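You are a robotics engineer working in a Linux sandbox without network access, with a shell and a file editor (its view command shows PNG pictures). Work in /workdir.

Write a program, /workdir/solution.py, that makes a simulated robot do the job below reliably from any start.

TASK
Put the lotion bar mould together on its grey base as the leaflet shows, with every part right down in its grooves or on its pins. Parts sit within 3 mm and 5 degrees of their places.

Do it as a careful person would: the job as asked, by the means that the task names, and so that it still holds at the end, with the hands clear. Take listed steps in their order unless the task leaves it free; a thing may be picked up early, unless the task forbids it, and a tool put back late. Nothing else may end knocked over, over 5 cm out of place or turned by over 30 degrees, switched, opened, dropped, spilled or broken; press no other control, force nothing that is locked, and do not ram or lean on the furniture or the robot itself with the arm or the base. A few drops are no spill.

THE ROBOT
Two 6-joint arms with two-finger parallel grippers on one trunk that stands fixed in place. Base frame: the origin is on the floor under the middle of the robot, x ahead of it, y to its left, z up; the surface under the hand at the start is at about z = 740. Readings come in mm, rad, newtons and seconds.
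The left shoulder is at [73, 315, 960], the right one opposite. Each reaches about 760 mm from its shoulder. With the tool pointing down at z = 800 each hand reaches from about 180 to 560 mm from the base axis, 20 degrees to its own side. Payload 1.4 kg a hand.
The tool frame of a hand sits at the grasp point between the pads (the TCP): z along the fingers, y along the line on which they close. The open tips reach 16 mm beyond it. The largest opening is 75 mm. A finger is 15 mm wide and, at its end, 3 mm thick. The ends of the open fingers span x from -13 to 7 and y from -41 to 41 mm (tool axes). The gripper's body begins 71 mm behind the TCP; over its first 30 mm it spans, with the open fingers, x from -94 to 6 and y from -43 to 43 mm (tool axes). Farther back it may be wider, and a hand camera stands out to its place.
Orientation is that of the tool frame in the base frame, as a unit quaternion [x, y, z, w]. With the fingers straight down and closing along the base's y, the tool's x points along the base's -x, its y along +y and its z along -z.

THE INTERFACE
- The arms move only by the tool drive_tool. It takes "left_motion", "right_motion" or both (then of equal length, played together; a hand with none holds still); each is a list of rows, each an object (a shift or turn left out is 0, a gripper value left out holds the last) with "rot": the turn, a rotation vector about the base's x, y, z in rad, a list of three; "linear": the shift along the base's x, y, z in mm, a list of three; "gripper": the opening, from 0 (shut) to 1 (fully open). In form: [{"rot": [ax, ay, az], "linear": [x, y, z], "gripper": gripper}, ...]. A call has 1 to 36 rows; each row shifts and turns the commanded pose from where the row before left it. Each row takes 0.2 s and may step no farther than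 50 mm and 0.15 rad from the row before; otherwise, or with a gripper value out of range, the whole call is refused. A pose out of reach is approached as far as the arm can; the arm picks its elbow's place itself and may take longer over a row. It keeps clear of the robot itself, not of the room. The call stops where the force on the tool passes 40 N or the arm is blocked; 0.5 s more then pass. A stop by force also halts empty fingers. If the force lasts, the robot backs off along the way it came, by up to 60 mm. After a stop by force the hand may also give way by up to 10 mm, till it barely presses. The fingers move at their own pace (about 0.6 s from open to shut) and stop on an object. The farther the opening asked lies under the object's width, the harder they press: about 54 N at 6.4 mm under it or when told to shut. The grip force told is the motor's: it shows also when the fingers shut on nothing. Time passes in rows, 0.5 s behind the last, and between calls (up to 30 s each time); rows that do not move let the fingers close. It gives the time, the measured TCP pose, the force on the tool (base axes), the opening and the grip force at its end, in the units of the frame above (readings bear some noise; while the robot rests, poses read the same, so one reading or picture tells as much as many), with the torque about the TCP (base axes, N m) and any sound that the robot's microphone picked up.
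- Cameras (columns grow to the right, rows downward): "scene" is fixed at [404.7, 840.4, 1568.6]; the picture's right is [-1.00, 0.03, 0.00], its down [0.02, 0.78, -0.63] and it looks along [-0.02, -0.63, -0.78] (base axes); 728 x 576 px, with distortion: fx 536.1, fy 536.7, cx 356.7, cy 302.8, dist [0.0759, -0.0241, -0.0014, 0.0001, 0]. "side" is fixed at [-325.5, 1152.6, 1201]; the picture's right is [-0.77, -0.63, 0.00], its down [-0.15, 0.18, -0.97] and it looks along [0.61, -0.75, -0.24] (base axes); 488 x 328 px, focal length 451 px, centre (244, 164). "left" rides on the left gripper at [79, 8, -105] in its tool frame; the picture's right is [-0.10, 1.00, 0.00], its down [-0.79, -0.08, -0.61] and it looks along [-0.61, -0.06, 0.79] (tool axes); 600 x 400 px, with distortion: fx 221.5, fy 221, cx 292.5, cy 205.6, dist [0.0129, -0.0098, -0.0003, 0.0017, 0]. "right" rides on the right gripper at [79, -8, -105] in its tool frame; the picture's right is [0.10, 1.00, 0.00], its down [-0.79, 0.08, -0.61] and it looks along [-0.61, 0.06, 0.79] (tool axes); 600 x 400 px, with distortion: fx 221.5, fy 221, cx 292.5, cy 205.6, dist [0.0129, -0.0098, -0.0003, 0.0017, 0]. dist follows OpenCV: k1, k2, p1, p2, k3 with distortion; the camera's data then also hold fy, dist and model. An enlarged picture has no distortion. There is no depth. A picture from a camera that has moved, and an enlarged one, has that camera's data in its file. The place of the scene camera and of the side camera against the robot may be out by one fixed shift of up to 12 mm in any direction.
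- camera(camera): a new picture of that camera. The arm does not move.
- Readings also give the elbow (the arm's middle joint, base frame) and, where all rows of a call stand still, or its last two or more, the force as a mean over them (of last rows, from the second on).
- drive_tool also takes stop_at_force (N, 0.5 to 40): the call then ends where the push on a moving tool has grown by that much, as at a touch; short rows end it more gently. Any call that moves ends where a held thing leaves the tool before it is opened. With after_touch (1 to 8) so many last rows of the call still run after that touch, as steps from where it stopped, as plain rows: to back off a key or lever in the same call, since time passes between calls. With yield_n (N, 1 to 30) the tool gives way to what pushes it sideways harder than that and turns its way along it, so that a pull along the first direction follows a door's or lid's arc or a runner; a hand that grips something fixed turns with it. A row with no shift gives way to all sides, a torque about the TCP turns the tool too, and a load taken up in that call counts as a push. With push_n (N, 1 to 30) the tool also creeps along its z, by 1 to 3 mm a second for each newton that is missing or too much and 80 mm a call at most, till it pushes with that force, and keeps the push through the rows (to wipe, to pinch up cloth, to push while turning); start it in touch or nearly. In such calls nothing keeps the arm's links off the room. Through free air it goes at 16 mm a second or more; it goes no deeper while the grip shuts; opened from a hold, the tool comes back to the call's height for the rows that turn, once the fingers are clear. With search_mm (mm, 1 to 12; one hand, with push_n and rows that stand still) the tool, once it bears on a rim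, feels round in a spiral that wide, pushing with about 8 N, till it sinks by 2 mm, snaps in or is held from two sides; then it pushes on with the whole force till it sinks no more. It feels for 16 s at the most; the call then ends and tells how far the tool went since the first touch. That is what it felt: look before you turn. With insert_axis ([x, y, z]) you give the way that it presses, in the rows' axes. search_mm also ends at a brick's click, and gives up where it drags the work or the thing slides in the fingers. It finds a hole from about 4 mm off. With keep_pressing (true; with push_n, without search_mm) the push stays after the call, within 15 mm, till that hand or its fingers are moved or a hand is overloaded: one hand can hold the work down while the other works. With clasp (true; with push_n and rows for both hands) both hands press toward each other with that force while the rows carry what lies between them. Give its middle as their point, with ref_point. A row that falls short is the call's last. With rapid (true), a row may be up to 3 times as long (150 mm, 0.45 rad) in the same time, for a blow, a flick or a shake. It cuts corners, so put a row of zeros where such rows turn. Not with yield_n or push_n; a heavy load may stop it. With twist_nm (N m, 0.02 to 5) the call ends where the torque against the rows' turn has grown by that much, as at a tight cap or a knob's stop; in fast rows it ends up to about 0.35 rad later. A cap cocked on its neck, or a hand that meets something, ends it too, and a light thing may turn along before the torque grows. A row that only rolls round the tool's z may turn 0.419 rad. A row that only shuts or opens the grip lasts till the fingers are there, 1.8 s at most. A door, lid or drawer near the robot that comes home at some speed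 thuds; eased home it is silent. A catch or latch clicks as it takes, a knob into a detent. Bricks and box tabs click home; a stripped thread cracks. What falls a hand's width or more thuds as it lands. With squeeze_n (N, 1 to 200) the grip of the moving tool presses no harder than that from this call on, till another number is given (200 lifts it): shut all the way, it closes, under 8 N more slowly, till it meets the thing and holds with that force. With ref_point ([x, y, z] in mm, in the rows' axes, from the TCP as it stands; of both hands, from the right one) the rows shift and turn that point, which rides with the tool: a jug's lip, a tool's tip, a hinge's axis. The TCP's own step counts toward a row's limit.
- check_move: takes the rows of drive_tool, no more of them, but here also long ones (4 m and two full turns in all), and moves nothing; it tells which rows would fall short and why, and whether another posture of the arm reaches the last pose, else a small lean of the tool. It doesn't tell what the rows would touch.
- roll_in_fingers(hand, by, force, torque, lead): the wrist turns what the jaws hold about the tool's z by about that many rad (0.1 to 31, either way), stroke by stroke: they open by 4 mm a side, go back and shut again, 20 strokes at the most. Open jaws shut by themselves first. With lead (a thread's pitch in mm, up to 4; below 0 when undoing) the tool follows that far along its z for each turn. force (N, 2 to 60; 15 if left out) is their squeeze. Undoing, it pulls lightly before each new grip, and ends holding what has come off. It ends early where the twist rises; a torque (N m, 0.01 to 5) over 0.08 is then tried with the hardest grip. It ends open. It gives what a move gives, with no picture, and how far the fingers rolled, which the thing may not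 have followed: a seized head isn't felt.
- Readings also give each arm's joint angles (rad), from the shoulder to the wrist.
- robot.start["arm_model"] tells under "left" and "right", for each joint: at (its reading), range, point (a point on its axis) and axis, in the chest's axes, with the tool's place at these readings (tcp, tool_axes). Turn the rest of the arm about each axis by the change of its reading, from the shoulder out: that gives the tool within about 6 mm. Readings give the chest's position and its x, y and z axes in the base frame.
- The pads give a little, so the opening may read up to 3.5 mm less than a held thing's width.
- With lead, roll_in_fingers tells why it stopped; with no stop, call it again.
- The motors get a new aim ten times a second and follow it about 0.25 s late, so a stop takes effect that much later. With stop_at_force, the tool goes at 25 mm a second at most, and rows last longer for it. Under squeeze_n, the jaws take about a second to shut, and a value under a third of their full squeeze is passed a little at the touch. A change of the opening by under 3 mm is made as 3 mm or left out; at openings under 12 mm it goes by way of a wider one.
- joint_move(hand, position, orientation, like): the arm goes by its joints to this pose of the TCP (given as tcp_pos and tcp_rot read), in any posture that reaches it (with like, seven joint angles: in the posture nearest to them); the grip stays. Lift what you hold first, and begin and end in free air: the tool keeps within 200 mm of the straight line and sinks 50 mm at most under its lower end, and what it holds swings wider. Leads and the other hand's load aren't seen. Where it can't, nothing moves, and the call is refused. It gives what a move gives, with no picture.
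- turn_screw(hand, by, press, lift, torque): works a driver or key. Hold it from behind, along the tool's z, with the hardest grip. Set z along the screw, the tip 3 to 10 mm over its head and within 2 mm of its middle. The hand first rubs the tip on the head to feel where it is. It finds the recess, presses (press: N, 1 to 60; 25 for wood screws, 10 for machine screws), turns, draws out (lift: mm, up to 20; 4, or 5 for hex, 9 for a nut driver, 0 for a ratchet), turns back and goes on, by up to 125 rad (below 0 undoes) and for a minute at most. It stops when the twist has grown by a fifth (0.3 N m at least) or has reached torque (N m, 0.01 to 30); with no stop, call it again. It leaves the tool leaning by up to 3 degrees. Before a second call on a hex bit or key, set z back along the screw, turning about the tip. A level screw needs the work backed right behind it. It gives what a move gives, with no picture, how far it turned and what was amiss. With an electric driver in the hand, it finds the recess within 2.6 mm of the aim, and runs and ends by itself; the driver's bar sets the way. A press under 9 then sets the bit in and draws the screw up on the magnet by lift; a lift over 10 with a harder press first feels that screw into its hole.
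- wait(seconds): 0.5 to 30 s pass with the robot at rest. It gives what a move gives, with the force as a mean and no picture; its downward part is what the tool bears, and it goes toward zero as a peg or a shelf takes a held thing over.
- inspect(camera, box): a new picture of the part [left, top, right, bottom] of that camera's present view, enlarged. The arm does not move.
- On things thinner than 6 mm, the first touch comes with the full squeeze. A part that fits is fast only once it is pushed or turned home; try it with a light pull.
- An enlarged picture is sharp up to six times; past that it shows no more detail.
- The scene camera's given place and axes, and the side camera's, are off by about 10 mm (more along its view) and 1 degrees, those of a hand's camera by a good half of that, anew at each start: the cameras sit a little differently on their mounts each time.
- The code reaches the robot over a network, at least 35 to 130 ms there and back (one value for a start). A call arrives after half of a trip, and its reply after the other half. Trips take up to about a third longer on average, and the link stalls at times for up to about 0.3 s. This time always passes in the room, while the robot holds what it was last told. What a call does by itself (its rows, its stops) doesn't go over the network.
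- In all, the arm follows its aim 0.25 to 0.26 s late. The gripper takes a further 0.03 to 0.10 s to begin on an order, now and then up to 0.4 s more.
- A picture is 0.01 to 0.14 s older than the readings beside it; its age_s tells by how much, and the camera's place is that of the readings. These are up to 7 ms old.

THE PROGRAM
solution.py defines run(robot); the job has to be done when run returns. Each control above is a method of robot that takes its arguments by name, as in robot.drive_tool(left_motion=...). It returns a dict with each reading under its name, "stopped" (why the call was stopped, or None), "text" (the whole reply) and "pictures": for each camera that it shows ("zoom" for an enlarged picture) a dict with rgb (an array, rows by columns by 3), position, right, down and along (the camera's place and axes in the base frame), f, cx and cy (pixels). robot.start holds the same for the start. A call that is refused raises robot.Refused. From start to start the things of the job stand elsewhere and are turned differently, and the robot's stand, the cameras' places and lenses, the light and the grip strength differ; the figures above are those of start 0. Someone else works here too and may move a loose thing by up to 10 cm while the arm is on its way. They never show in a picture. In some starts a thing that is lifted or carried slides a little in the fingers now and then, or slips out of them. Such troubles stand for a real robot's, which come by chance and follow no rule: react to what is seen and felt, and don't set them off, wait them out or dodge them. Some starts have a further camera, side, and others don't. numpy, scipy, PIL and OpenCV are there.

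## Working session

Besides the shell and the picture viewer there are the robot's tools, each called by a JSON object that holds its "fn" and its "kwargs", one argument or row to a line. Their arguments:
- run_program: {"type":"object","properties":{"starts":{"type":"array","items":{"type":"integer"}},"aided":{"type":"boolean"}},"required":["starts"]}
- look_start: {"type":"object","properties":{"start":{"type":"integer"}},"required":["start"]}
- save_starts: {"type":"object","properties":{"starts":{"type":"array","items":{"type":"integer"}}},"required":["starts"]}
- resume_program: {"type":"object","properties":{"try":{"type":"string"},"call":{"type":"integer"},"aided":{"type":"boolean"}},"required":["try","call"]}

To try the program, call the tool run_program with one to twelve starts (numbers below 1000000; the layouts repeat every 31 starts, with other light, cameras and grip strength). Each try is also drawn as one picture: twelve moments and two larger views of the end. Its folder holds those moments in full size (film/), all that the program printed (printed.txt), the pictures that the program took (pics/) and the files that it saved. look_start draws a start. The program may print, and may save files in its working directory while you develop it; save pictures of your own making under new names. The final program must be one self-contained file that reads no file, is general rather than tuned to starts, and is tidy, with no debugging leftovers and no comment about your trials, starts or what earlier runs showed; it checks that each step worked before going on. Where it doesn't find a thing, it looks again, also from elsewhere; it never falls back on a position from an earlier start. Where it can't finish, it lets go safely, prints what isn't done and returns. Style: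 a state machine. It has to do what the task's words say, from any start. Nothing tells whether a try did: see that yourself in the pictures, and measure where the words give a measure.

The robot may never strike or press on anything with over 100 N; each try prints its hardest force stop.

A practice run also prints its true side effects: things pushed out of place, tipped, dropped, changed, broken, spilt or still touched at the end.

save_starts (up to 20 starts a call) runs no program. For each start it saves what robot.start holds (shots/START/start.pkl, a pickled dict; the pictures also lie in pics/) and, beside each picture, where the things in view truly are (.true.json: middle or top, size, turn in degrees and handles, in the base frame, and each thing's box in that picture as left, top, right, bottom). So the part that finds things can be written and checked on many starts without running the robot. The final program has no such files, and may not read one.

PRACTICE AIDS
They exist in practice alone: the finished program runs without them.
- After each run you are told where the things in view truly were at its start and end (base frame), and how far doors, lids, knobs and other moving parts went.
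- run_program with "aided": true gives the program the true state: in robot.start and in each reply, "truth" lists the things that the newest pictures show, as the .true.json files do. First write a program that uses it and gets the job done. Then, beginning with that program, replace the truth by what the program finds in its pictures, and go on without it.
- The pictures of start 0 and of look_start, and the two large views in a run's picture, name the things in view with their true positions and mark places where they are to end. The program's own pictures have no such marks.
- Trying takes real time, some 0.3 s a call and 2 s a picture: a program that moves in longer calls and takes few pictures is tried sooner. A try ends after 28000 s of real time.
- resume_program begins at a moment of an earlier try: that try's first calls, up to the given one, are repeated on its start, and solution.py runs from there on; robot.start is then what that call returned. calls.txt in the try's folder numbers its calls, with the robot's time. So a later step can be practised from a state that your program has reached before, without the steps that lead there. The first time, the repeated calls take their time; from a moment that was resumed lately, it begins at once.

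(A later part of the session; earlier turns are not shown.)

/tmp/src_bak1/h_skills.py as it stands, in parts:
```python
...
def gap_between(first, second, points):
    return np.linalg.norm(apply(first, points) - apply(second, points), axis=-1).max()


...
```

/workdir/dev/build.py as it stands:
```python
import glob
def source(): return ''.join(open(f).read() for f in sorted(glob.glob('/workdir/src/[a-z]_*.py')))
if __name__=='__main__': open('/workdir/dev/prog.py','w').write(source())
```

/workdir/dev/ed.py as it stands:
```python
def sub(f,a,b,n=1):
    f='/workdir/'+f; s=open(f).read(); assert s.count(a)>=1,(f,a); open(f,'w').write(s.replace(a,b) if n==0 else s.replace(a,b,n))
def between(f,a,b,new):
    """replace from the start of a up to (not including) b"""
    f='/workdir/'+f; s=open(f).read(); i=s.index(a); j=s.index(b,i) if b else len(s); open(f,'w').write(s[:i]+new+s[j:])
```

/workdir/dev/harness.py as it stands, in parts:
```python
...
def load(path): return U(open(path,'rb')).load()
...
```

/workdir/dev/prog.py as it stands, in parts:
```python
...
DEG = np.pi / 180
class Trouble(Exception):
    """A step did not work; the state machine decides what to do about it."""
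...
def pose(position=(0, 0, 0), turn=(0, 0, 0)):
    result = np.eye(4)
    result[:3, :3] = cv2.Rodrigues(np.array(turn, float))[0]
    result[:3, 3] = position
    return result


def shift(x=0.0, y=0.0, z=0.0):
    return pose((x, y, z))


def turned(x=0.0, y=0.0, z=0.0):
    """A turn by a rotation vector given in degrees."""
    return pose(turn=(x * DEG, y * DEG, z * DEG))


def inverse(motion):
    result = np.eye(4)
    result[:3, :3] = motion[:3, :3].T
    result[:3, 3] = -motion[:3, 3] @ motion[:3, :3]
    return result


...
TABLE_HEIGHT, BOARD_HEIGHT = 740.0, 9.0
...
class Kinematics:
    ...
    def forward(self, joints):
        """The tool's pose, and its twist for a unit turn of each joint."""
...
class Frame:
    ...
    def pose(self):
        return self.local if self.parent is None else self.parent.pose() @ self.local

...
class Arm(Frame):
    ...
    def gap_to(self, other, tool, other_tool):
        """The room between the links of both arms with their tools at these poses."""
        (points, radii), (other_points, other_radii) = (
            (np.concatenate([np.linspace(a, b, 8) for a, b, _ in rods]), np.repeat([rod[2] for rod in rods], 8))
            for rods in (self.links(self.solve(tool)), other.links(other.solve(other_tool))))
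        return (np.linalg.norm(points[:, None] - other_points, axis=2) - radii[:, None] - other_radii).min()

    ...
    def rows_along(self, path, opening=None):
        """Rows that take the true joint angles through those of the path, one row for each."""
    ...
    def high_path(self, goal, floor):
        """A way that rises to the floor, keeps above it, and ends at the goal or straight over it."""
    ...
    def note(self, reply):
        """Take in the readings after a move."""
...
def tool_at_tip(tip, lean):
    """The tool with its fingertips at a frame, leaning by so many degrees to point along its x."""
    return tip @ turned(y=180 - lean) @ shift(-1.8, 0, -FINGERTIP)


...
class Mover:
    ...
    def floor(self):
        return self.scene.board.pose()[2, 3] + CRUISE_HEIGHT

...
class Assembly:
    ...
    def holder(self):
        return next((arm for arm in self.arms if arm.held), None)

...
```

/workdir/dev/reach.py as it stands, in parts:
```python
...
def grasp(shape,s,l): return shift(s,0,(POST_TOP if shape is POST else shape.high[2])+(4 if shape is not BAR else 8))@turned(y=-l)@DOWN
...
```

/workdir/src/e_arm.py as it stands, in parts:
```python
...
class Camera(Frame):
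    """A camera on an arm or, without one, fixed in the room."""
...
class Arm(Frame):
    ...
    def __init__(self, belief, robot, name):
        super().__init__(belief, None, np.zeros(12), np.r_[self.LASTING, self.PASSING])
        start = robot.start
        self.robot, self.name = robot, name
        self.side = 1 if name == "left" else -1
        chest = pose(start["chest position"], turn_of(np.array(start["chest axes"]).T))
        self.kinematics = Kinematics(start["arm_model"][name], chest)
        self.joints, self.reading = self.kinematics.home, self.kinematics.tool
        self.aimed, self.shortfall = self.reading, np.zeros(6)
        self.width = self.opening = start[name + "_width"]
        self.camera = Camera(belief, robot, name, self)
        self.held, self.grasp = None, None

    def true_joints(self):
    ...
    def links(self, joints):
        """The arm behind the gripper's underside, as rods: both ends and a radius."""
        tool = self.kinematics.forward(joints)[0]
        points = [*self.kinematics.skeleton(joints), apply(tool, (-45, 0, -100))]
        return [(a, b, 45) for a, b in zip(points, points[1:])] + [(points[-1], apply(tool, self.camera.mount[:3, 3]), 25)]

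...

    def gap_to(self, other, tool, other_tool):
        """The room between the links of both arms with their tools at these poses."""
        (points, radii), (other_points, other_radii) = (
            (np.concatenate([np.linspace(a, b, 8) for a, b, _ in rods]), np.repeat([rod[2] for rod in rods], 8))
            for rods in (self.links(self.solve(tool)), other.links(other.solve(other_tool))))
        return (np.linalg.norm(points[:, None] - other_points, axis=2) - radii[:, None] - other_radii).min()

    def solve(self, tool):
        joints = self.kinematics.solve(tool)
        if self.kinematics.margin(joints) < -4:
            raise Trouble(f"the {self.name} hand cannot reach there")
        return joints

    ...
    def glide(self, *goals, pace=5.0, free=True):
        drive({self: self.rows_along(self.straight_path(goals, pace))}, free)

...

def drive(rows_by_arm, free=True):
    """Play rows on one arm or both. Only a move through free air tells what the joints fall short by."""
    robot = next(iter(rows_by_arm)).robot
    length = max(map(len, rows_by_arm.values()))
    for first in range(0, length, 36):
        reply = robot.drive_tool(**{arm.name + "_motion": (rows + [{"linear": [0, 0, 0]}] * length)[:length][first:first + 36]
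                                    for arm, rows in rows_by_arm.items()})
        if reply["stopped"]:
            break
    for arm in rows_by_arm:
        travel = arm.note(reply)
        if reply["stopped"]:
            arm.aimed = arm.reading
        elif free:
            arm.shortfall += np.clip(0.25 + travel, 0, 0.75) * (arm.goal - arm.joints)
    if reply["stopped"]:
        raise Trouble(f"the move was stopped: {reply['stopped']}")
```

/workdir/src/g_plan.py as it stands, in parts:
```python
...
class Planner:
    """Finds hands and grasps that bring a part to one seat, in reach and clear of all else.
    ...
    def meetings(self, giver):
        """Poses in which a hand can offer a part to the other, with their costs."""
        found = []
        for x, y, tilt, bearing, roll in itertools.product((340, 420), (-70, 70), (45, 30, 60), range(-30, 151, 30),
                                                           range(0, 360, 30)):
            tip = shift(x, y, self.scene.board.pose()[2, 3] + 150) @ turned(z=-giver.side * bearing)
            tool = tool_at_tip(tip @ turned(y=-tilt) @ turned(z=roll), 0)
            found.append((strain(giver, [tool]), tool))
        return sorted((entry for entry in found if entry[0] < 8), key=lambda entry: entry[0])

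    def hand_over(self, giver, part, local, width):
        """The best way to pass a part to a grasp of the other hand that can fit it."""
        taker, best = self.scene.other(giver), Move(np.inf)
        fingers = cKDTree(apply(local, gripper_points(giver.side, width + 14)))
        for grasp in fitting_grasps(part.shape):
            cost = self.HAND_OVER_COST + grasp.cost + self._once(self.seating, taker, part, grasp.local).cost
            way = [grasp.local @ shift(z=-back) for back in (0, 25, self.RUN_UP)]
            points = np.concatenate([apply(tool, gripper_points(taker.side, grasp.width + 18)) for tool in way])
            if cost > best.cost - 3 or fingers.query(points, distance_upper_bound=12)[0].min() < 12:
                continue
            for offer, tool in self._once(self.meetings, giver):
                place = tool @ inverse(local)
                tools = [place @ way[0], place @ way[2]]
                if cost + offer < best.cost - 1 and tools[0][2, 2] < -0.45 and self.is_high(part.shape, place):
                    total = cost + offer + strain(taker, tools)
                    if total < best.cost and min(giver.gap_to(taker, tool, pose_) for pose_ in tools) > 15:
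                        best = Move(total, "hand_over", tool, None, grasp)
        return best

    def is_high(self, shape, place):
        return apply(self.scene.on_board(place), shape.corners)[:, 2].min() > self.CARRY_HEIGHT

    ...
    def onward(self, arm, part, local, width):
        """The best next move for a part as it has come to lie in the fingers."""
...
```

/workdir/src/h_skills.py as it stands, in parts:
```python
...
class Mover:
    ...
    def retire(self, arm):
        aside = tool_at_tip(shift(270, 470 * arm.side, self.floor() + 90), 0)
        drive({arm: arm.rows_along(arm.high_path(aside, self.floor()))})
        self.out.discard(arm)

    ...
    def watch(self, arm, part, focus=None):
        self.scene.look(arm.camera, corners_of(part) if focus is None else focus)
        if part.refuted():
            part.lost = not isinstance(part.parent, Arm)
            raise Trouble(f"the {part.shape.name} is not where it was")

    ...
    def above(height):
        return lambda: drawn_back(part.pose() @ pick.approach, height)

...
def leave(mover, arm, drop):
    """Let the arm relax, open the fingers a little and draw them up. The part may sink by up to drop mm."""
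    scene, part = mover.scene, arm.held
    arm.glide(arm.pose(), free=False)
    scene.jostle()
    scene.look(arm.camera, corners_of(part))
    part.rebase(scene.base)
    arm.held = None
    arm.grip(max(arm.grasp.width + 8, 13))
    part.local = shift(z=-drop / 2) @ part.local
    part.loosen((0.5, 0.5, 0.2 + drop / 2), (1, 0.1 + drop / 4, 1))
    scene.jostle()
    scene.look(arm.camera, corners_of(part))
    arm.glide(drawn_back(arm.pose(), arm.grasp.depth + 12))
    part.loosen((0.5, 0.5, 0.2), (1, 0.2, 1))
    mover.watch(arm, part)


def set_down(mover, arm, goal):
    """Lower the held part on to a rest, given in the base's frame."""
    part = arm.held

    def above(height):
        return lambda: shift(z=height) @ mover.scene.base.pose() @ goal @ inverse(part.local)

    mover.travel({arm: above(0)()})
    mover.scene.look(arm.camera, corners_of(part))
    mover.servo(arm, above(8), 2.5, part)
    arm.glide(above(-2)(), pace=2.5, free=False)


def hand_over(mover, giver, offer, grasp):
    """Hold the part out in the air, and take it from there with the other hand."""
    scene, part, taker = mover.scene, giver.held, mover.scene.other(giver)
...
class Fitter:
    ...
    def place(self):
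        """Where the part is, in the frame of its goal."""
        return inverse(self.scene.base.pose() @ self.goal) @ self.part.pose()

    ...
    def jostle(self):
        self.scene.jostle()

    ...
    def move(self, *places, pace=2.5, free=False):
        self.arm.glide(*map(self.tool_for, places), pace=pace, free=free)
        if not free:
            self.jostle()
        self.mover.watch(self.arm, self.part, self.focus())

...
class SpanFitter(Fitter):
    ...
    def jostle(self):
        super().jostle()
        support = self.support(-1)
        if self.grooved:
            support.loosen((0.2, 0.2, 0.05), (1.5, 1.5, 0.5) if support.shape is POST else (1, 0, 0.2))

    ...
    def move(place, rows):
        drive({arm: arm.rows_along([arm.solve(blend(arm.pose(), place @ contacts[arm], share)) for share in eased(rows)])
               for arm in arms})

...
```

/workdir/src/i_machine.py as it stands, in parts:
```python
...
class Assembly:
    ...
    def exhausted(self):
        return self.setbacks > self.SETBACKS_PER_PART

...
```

View /workdir/pics/m0.png

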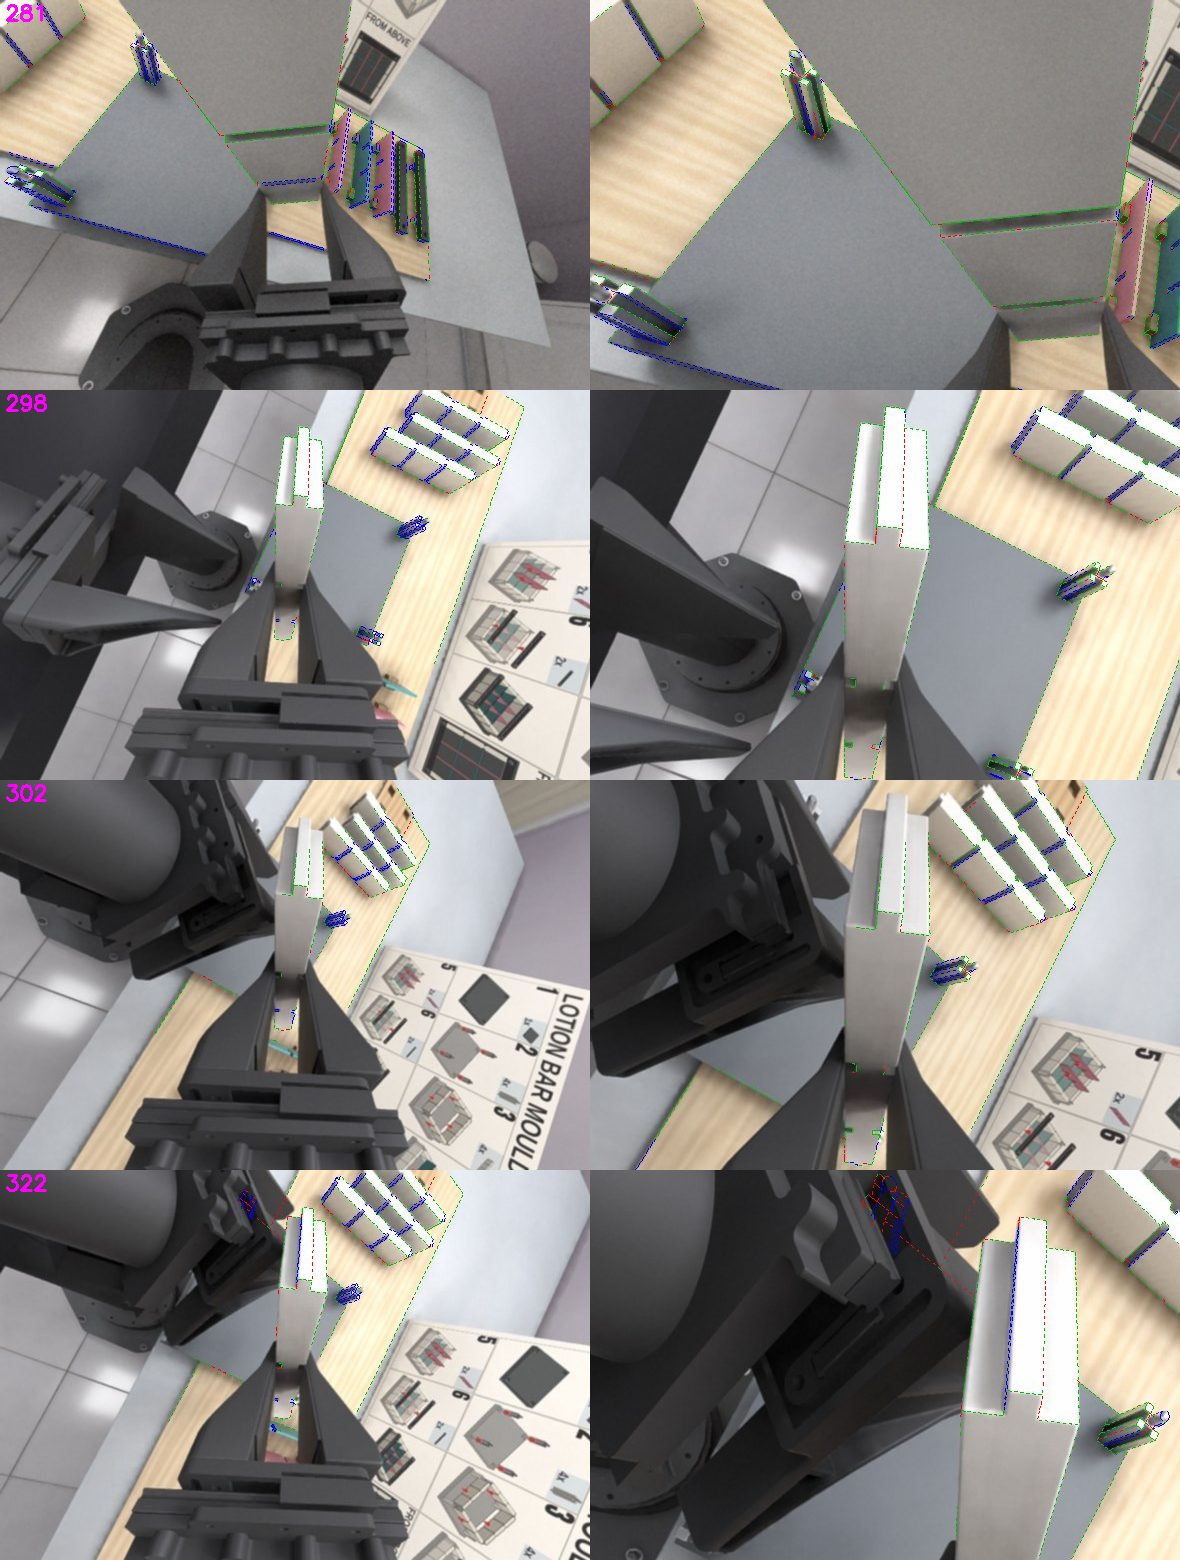

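```bash
cd /workdir/dev && cat > hook_t.py <<'EOF'
left,right=A.arms
def tell(r): print(r['stopped'],'|',r['text'][:420].replace('\n',' ; '))
aside = tool_at_tip(shift(270, 470, A.mover.floor() + 90), 0)
rows=left.rows_along(left.high_path(aside,A.mover.floor())); print(len(rows), left.reading[:3,3], left.aimed[:3,3])
r=RB.check_move(left_motion=rows); print(r['text'][:600])
r=RB.drive_tool(left_motion=rows[:36]); tell(r); left.note(r); print(left.reading[:3,3], list(r))
r=RB.drive_tool(left_motion=[{'linear':[0,0,0]}]*3); tell(r); left.note(r); print(left.reading[:3,3])
r=RB.drive_tool(left_motion=[{'linear':[0,0,10]}]*3); tell(r); left.note(r); print(left.reading[:3,3])
r=RB.drive_tool(right_motion=[{'linear':[0,-20,0]}]*8); tell(r); left.note(r); print(left.reading[:3,3])
r=RB.drive_tool(left_motion=[{'linear':[0,0,0]}]*5); tell(r); left.note(r); print(left.reading[:3,3])
A.state=None
EOF
echo '{"resume":"/workdir/runs/030_start21/ck/0298_fit.pkl","hook":"/workdir/dev/hook_t.py"}' > cfg.json
cat > /tmp/t5.py <<'EOF'
import sys; sys.path.insert(0,'/workdir/dev')
from replay import *
class R: Refused=KeyError
harness.RB=R
for d in sorted(glob.glob('/workdir/runs/030*')):
    fs=sorted(glob.glob(d+'/ck/*'),key=os.path.getmtime)
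    for a,b in zip(fs,fs[1:]):
        if 'hand_over' in a and 'route' in b:
            A=harness.load(b); taker=A.holder(); giver=A.scene.other(taker); out=[]
            for arm,other in ((giver,taker),(taker,giver)):
                aside = tool_at_tip(shift(270, 470*arm.side, A.mover.floor() + 90), 0)
                path=arm.high_path(aside,A.mover.floor())
                out.append(min(arm.gap_to(other,arm.kinematics.forward(j)[0],other.pose()) for j in path))
            print(d[-7:],a[-18:],giver.name,np.round(out),giver.pose()[:3,3],taker.pose()[:3,3],np.round([giver.joints[0]/DEG,taker.joints[0]/DEG]))
EOF
python3 /tmp/t5.py
```

```text
_start0 0272_hand_over.pkl left [133. 136.] [298.75 -45.68 949.1 ] [ 265.48 -117.2   889.42] [57. 11.]
_start0 0365_hand_over.pkl left [140. 142.] [318.45 -25.91 947.68] [302.59 -95.99 899.36] [41. 16.]
_start0 0458_hand_over.pkl left [144. 147.] [308.99 -25.21 948.28] [ 293.   -118.64  885.43] [58. 10.]
start13 0494_hand_over.pkl left [127. 129.] [296.67 -43.71 951.34] [284.85 -98.64 894.6 ] [57. 15.]
start14 0262_hand_over.pkl left [137. 139.] [297.88 -40.14 955.52] [ 296.11 -102.11  893.09] [56. 14.]
start14 0361_hand_over.pkl left [135. 138.] [312.88 -22.75 949.69] [ 305.34 -108.43  887.5 ] [57. 15.]
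start21 0278_hand_over.pkl left [-1. 61.] [280.52 -72.76 923.52] [333.75 -58.68 954.89] [82. 21.]
start22 0474_hand_over.pkl left [127. 130.] [315.9  -24.38 944.23] [ 291.47 -109.89  888.94] [59. 13.]
start22 0574_hand_over.pkl left [137. 140.] [313.41 -26.08 950.78] [ 295.86 -117.4   884.15] [60. 12.]
_start5 0372_hand_over.pkl left [119. 122.] [311.22 -24.36 950.77] [ 264.24 -115.28  905.54] [60. 15.]
_start5 0581_hand_over.pkl left [132. 127.] [374.49 -19.57 927.8 ] [ 360.99 -120.7   911.07] [31. 39.]
_start9 0422_hand_over.pkl left [116. 119.] [314.85 -31.41 945.81] [ 262.28 -119.79  897.93] [58. 15.]
_start9 0516_hand_over.pkl left [137. 139.] [294.16 -43.75 945.5 ] [ 287.44 -107.86  882.57] [57. 12.]
```

{"fn": "resume_program", "kwargs": {
  "try": "030_start21",
  "call": 298
}}

```text
start 21: the program ran to its end; ended at 382 s after 6 calls; force stops 0; side effects: mould wall3 is still touched; picture: runs/031_start21/film.png
truly, at the start (base frame, mm): corner post middle [474.0, 422.0, 782.0], turned -90.0 degrees; corner post middle [474.0, 374.0, 782.0], turned -90.0 degrees; corner post middle [530.0, 422.0, 782.0], turned -90.0 degrees; corner post middle [530.0, 374.0, 782.0], turned -90.0 degrees; mould wall middle [502.0, 324.0, 770.0], turned 0.0 degrees; mould wall middle [502.0, 275.0, 770.0], turned 0.0 degrees; mould wall middle [472.0, 233.0, 770.0], turned 0.0 degrees; mould wall middle [502.0, 177.0, 770.0], turned 0.0 degrees; teal divider middle [502.0, -117.0, 770.0], turned 0.0 degrees; teal divider middle [502.0, -213.0, 770.0], turned 0.0 degrees; pink divider middle [502.0, -165.0, 770.0], turned 0.0 degrees; pink divider middle [502.0, -261.0, 770.0], turned 0.0 degrees; lock bar middle [502.0, -311.0, 762.0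], turned 0.0 degrees; lock bar middle [502.0, -361.0, 762.0], turned 0.0 degrees; mould base middle [502.0, 30.0, 759.0], turned -90.0 degrees; mould kit board middle [487.0, 30.0, 750.0], turned -90.0 degrees
truly, at the end (base frame, mm): corner post middle [485.0, 114.0, 790.0], turned -91.0 degrees; corner post middle [481.0, -61.0, 790.0], turned -91.0 degrees; corner post middle [311.0, 117.0, 790.0], turned -90.0 degrees; corner post middle [307.0, -57.0, 790.0], turned -90.0 degrees; mould wall middle [502.0, 324.0, 770.0], turned 0.0 degrees; mould wall middle [502.0, 275.0, 770.0], turned 0.0 degrees; mould wall middle [472.0, 233.0, 770.0], turned 0.0 degrees; mould wall middle [362.0, -78.0, 941.0], turned -59.0 degrees; teal divider middle [502.0, -117.0, 770.0], turned 0.0 degrees; teal divider middle [502.0, -213.0, 770.0], turned 0.0 degrees; pink divider middle [502.0, -165.0, 770.0], turned 0.0 degrees; pink divider middle [502.0, -261.0, 770.0], turned 0.0 degrees; lock bar middle [502.0, -311.0, 762.0], turned 0.0 degrees; lock bar middle [502.0, -361.0, 762.0], turned 0.0 degrees; mould base middle [396.0, 28.0, 759.0], turned -91.0 degrees; mould kit board middle [487.0, 30.0, 750.0], turned -90.0 degrees
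 8 (row 8: the arm would meet the other arm; short by 38.0
[361.2   8.  916.6] ['stopped', 'text', 't', 'left_tcp_pos', 'left_tcp_rot', 'left_ft_force', 'left_wrist_torque', 'left_width', 'left_grip_force', 'left_joint angles', 'left_elbow', 'left hand out of reach, approached as far as the arm can', 'right_tcp_pos', 'right_tcp_rot', 'right_ft_force', 'right_wrist_torque', 'right_width', 'right_grip_force', 'right_joint angles', 'right_elbow', "left joints allow a turn about the tool's z of", 'chest position', 'chest axes', 'pictures']
None | t: 378.6 ; left_tcp_pos: [361.2, 8.1, 916.7] ; left_tcp_rot: [0.846, 0.352, 0.396, 0.059] ; left_ft_force: [-9.0, -4.2, -3.0] ; left_mean force: [-8.46, -3.91, -2.79] ; left_wrist_torque: [0.16, -0.32, -0.27] ; left_width: 55.0 ; left_grip_force: 0.1 ; left_joint angles: [1.133, 0.503, 0.0, 1.789, 0.646, 2.375, -1.309] ; left_elbow: [122.0, 166.9, 1191.1] ; right_tcp_pos: [370.1, -42.9, 964.2] ; right_tcp_rot: [0.512, 0.786, 0.29, -0.189]
[361.2   8.1 916.7]
None | t: 379.8 ; left_tcp_pos: [358.9, 16.9, 930.1] ; left_tcp_rot: [0.856, 0.345, 0.385, 0.03] ; left_ft_force: [-8.2, -0.9, -9.1] ; left_wrist_torque: [0.29, -0.53, -0.26] ; left_width: 54.8 ; left_grip_force: 0.1 ; left_joint angles: [1.124, 0.48, 0.0, 1.747, 0.771, 2.353, -1.309] ; left_elbow: [120.9, 172.1, 1194.1] ; right_tcp_pos: [368.6, -39.4, 970.6] ; right_tcp_rot: [0.509, 0.781, 0.299, -0.204] ; right_ft_force: [6.3, 2.9, 1.2] ; right_
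[358.9  16.9 930.1]
None | t: 380.8 ; left_tcp_pos: [372.6, 24.6, 938.4] ; left_tcp_rot: [0.84, 0.359, 0.406, 0.033] ; left_ft_force: [-1.0, -1.4, -5.9] ; left_wrist_torque: [-0.03, -0.09, -0.31] ; left_width: 55.0 ; left_grip_force: 0.1 ; left_joint angles: [1.093, 0.48, 0.0, 1.74, 0.752, 2.396, -1.312] ; left_elbow: [125.1, 173.8, 1194.0] ; right_tcp_pos: [355.0, -79.6, 961.9] ; right_tcp_rot: [0.521, 0.782, 0.261, -0.22] ; right_ft_force: [5.0, -0.1, 2.1] ; right_
[372.6  24.6 938.4]
None | t: 382.4 ; left_tcp_pos: [372.5, 25.4, 938.8] ; left_tcp_rot: [0.839, 0.358, 0.407, 0.03] ; left_ft_force: [-1.9, -1.7, -6.3] ; left_mean force: [-2.04, -1.46, -5.53] ; left_wrist_torque: [0.02, -0.14, -0.35] ; left_width: 55.0 ; left_grip_force: 0.0 ; left_joint angles: [1.093, 0.48, 0.0, 1.74, 0.757, 2.4, -1.312] ; left_elbow: [125.1, 173.8, 1194.0] ; right_tcp_pos: [354.2, -80.0, 961.2] ; right_tcp_rot: [0.521, 0.783, 0.259, -0.22] ; rig
[372.5  25.4 938.8]
calls 304 state None seated 4 real 9 {'check_move': 0, 'drive_tool': 8}
```

```bash
cd /workdir/dev && head -c 1800 ../runs/031_start21/printed.txt; echo; grep -l "out of reach" ../runs/02[78]*/calls.txt ../runs/030*/calls.txt | head; head -3 ../runs/031_start21/calls.txt
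```

```text
32 [278.7 -80.8 937.9] [273.28 478.35 958.75]
left hand would fall short: row 8, 9, 10, 11, 12, 13, 14, 15 (row 8: the arm would meet the other arm; short by 39.0 mm and 0.122 rad; another posture of the arm reaches the last pose)
None | t: 377.4 ; left_tcp_pos: [361.2, 8.0, 916.6] ; left_tcp_rot: [0.846, 0.351, 0.396, 0.059] ; left_ft_force: [-10.8, 0.6, -2.9] ; left_wrist_torque: [0.11, -0.42, -0.25] ; left_width: 54.8 ; left_grip_force: 0.2 ; left_joint angles: [1.133, 0.503, 0.0, 1.789, 0.646, 2.375, -1.309] ; left_elbow: [122.0, 166.9, 1191.1] ; left hand out of reach, approached as far as the arm can: row 8 (row 8: the arm would meet the other arm; short by 38.0
[361.2   8.  916.6] ['stopped', 'text', 't', 'left_tcp_pos', 'left_tcp_rot', 'left_ft_force', 'left_wrist_torque', 'left_width', 'left_grip_force', 'left_joint angles', 'left_elbow', 'left hand out of reach, approached as far as the arm can', 'right_tcp_pos', 'right_tcp_rot', 'right_ft_force', 'right_wrist_torque', 'right_width', 'right_grip_force', 'right_joint angles', 'right_elbow', "left joints allow a turn about the tool's z of", 'chest position', 'chest axes', 'pictures']
None | t: 378.6 ; left_tcp_pos: [361.2, 8.1, 916.7] ; left_tcp_rot: [0.846, 0.352, 0.396, 0.059] ; left_ft_force: [-9.0, -4.2, -3.0] ; left_mean force: [-8.46, -3.91, -2.79] ; left_wrist_torque: [0.16, -0.32, -0.27] ; left_width: 55.0 ; left_grip_force: 0.1 ; left_joint angles: [1.133, 0.503, 0.0, 1.789, 0.646, 2.375, -1.309] ; left_elbow: [122.0, 166.9, 1191.1] ; right_tcp_pos: [370.1, -42.9, 964.2] ; right_tcp_rot: [0.512, 0.786, 0.29, -0.189]
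[361.2   8.1 916.7]
None | t: 379.8 ; left_tcp_pos: [358.9, 16.9, 930.1] ; left_tcp_rot: [0.856, 0.345, 0.385, 0.03] ; left_ft_force: [-8.2, -0.9, -9.1] ; left_wrist_torque: [0.29, -0.53, -0
1 0.1 s inspect
2 0.2 s inspect
3 5.8 s drive_tool
```

```bash
cd /workdir/dev && python3 - <<'EOF'
from ed import *
sub('src/e_arm.py','''    def gap_to(self, other, tool, other_tool):
        """The room between the links of both arms with their tools at these poses."""
''','''    def gap_to(self, other, joints, other_joints):
        """The room between the links of both arms in these postures."""
''')
sub('src/e_arm.py','for rods in (self.links(self.solve(tool)), other.links(other.solve(other_tool))))','for rods in (self.links(joints), other.links(other_joints)))')
sub('src/e_arm.py','''        self.camera = Camera(belief, robot, name, self)
''','''        self.camera = Camera(belief, robot, name, self)
        self.aside = shift(270, 470 * self.side, TABLE_HEIGHT + 215) @ turned(y=180)
''')
between('src/e_arm.py','def drive(rows_by_arm','''raise Trouble(f"the move was stopped: {reply['stopped']}")''','''def drive(rows_by_arm, free=True):
    """Play rows on one arm or both. Only a move through free air tells what the joints fall short by."""
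    robot = next(iter(rows_by_arm)).robot
    length = max(map(len, rows_by_arm.values()))
    for first in range(0, length, 36):
        reply = robot.drive_tool(**{arm.name + "_motion": (rows + [{"linear": [0, 0, 0]}] * length)[:length][first:first + 36]
                                    for arm, rows in rows_by_arm.items()})
        if reply["stopped"]:
            break
    travels = {arm: arm.note(reply) for arm in rows_by_arm}
    astray = any(abs(arm.goal - arm.joints).max() > (5 if free else 15) * DEG for arm in rows_by_arm)
    if reply["stopped"] or astray:
        for arm in rows_by_arm:
            arm.aimed = arm.reading
        raise Trouble(f"the move was stopped: {reply['stopped'] or 'an arm fell short'}")
    for arm, travel in travels.items() if free else ():
        arm.shortfall += np.clip(0.25 + travel, 0, 0.75) * (arm.goal - arm.joints)
XXX''')
EOF
tail -25 ../src/e_arm.py; cat ed.py
```

```text
        self.reading = pose(reply[self.name + "_tcp_pos"], np.array(vector) / sine * 2 * np.arctan2(sine, scalar))
        self.belief.loosen(self.columns[:6], np.full(6, 0.15 * DEG * travel))
        self.local = np.r_[self.local[:6] + 0.3 * self.local[6:], np.zeros(6)]
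        self.belief.reset(self.columns[6:], self.PASSING)
        return travel


def drive(rows_by_arm, free=True):
    """Play rows on one arm or both. Only a move through free air tells what the joints fall short by."""
    robot = next(iter(rows_by_arm)).robot
    length = max(map(len, rows_by_arm.values()))
    for first in range(0, length, 36):
        reply = robot.drive_tool(**{arm.name + "_motion": (rows + [{"linear": [0, 0, 0]}] * length)[:length][first:first + 36]
                                    for arm, rows in rows_by_arm.items()})
        if reply["stopped"]:
            break
    travels = {arm: arm.note(reply) for arm in rows_by_arm}
    astray = any(abs(arm.goal - arm.joints).max() > (5 if free else 15) * DEG for arm in rows_by_arm)
    if reply["stopped"] or astray:
        for arm in rows_by_arm:
            arm.aimed = arm.reading
        raise Trouble(f"the move was stopped: {reply['stopped'] or 'an arm fell short'}")
    for arm, travel in travels.items() if free else ():
        arm.shortfall += np.clip(0.25 + travel, 0, 0.75) * (arm.goal - arm.joints)
XXXraise Trouble(f"the move was stopped: {reply['stopped']}")
def sub(f,a,b,n=1):
    f='/workdir/'+f; s=open(f).read(); assert s.count(a)>=1,(f,a); open(f,'w').write(s.replace(a,b) if n==0 else s.replace(a,b,n))
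def between(f,a,b,new):
    """replace from the start of a up to (not including) b"""
    f='/workdir/'+f; s=open(f).read(); i=s.index(a); j=s.index(b,i) if b else len(s); open(f,'w').write(s[:i]+new+s[j:])
```

```bash
cd /workdir/dev && python3 - <<'EOF'
from ed import *
between('src/e_arm.py','''        if reply["stopped"]:
            break
    travels''',None,'''        fell_short = "out of reach" in reply["text"]
        if reply["stopped"] or fell_short:
            break
    travels = {arm: arm.note(reply) for arm in rows_by_arm}
    if reply["stopped"] or fell_short and any(abs(arm.goal - arm.joints).max() > 3 * DEG for arm in rows_by_arm):
        for arm in rows_by_arm:
            arm.aimed = arm.reading
        raise Trouble(f"the move was stopped: {reply['stopped'] or 'an arm cannot get there'}")
    for arm, travel in travels.items() if free else ():
        arm.shortfall += np.clip(0.25 + travel, 0, 0.75) * (arm.goal - arm.joints)
''')
sub('src/e_arm.py','''        self.aimed, self.shortfall = self.reading, np.zeros(6)
''','''        self.aimed, self.goal, self.shortfall = self.reading, self.joints, np.zeros(6)
''')
sub('src/h_skills.py','''        aside = tool_at_tip(shift(270, 470 * arm.side, self.floor() + 90), 0)
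        drive({arm: arm.rows_along(arm.high_path(aside, self.floor()))})
''','''        drive({arm: arm.rows_along(arm.high_path(arm.aside, self.floor()))})
''')
sub('src/g_plan.py','''                    if total < best.cost and min(giver.gap_to(taker, tool, pose_) for pose_ in tools) > 15:
''','''                    if total < best.cost and self.room(giver, tool, tools) > 30:
''')
sub('src/g_plan.py','''    def is_high(self, shape, place):''','''    def room(self, giver, offer, tools):
        """The least room between the arms, with the taker at its tools and the giver on its way from an offer to its side."""
        taker = self.scene.other(giver)
        postures = np.linspace(giver.solve(offer), giver.solve(giver.aside), 12)[:7]
        return min(giver.gap_to(taker, joints, other) for other in map(taker.solve, tools) for joints in postures)

    def is_high(self, shape, place):''')
sub('src/h_skills.py','''    arm.glide(above(-2)(), pace=2.5, free=False)
''','''    arm.glide(above(-2)(), pace=2.5, free=False)
    mover.watch(arm, part)
    if gap_between(part.pose(), mover.scene.base.pose() @ goal, part.shape.middle) > 12:
        raise Trouble(f"the {part.shape.name} does not come to rest")
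''')
sub('src/i_machine.py','''        scene.jostle()
        if self.exhausted():
            return "give_up"
        return "find_kit"''','''        scene.jostle()
        for arm in [arm for arm in self.arms if arm in self.mover.out]:
            with contextlib.suppress(Trouble):
                self.mover.retire(arm)
        if self.exhausted():
            return "give_up"
        return "find_kit"''')
EOF
python3 build.py; cat > /tmp/t5.py <<'EOF'
import sys; sys.path.insert(0,'/workdir/dev')
from replay import *
class R: Refused=KeyError
harness.RB=R
for d in sorted(glob.glob('/workdir/runs/030*')):
    for a in sorted(glob.glob(d+'/ck/*hand_over*')):
        A=harness.load(a); giver=A.holder(); taker=A.scene.other(giver); part=giver.held
        for arm in A.arms: arm.aside=shift(270, 470 * arm.side, TABLE_HEIGHT + 215) @ turned(y=180)
        P=Planner(A.scene,A.errand.seat,True); place=A.move.goal@part.local
        r=P.room(giver,A.move.goal,[place@A.move.grasp.local,place@A.move.grasp.local@shift(z=-70)])
        t=time.time(); m=P.onward(giver,part,inverse(part.local),giver.grasp.width)
        print(d[-7:],a[-18:],giver.name,'room %.0f'%r,'cost %.0f'%A.move.cost,'now',m.state,'%.0f'%m.cost,'%.1fs'%(time.time()-t))
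EOF
python3 /tmp/t5.py
```

```text
_start0 0272_hand_over.pkl left room 93 cost 35 now hand_over 35 0.7s
_start0 0365_hand_over.pkl left room 103 cost 39 now hand_over 39 0.7s
_start0 0458_hand_over.pkl left room 97 cost 49 now hand_over 49 0.5s
start13 0494_hand_over.pkl left room 91 cost 40 now hand_over 40 0.7s
start14 0262_hand_over.pkl left room 95 cost 38 now hand_over 38 0.7s
start14 0361_hand_over.pkl left room 92 cost 38 now hand_over 38 0.7s
start21 0278_hand_over.pkl left room 13 cost 38 now hand_over 38 0.7s
start22 0474_hand_over.pkl left room 87 cost 35 now hand_over 35 0.7s
start22 0574_hand_over.pkl left room 89 cost 41 now hand_over 41 0.6s
_start5 0372_hand_over.pkl left room 77 cost 38 now hand_over 38 0.7s
_start5 0551_hand_over.pkl left room 87 cost 40 now hand_over 40 0.6s
_start5 0581_hand_over.pkl left room 89 cost 39 now hand_over 39 0.6s
_start9 0422_hand_over.pkl left room 79 cost 38 now hand_over 38 0.7s
_start9 0516_hand_over.pkl left room 97 cost 41 now hand_over 41 0.6s
```

```bash
cd /workdir/dev && python3 - <<'EOF'
from ed import *
sub('src/i_machine.py','''        for arm in [arm for arm in self.arms if arm in self.mover.out]:
            with contextlib.suppress(Trouble):
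                self.mover.retire(arm)
''','')
sub('src/g_plan.py','self.room(giver, tool, tools) > 30','self.room(giver, tool, tools) > 45')
sub('src/g_plan.py','''        found = []
        for x, y, tilt, bearing, roll in itertools.product((340, 420), (-70, 70), (45, 30, 60), range(-30, 151, 30),
                                                           range(0, 360, 30)):
            tip = shift(x, y, self.scene.board.pose()[2, 3] + 150) @ turned(z=-giver.side * bearing)
''','''        found, (board_x, _, board_z) = [], self.scene.board.pose()[:3, 3]
        for back, y, tilt, bearing, roll in itertools.product((140, 80), (-70, 70), (45, 30, 60), range(-30, 151, 30),
                                                              range(0, 360, 30)):
            tip = shift(board_x - back, y, board_z + 150) @ turned(z=-giver.side * bearing)
''')
sub('src/g_plan.py','"""Poses in which a hand can offer a part to the other, with their costs."""','"""Poses over the board in which a hand can offer a part to the other, with their costs."""')
EOF
python3 build.py; python3 /tmp/t5.py
```

```text
_start0 0272_hand_over.pkl left room 93 cost 35 now hand_over 35 0.7s
_start0 0365_hand_over.pkl left room 103 cost 39 now hand_over 39 0.7s
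_start0 0458_hand_over.pkl left room 97 cost 49 now hand_over 49 0.5s
start13 0494_hand_over.pkl left room 91 cost 40 now hand_over 40 0.6s
start14 0262_hand_over.pkl left room 95 cost 38 now hand_over 38 0.7s
start14 0361_hand_over.pkl left room 92 cost 38 now hand_over 38 0.7s
start21 0278_hand_over.pkl left room 13 cost 38 now hand_over 37 0.8s
start22 0474_hand_over.pkl left room 87 cost 35 now hand_over 35 0.7s
start22 0574_hand_over.pkl left room 89 cost 41 now hand_over 41 0.5s
_start5 0372_hand_over.pkl left room 77 cost 38 now hand_over 38 0.7s
_start5 0551_hand_over.pkl left room 87 cost 40 now hand_over 40 0.6s
_start5 0581_hand_over.pkl left room 89 cost 39 now hand_over 41 0.6s
_start9 0422_hand_over.pkl left room 79 cost 38 now hand_over 38 0.7s
_start9 0516_hand_over.pkl left room 97 cost 41 now hand_over 41 0.6s
```

```bash
cd /workdir/dev && echo '{"hook":"/workdir/dev/hook_slip.py","slip":{"post":0.45,"divider":0.6,"bar":0.7},"roll":0.2}' > cfg.json
```

```text
(no output)
```

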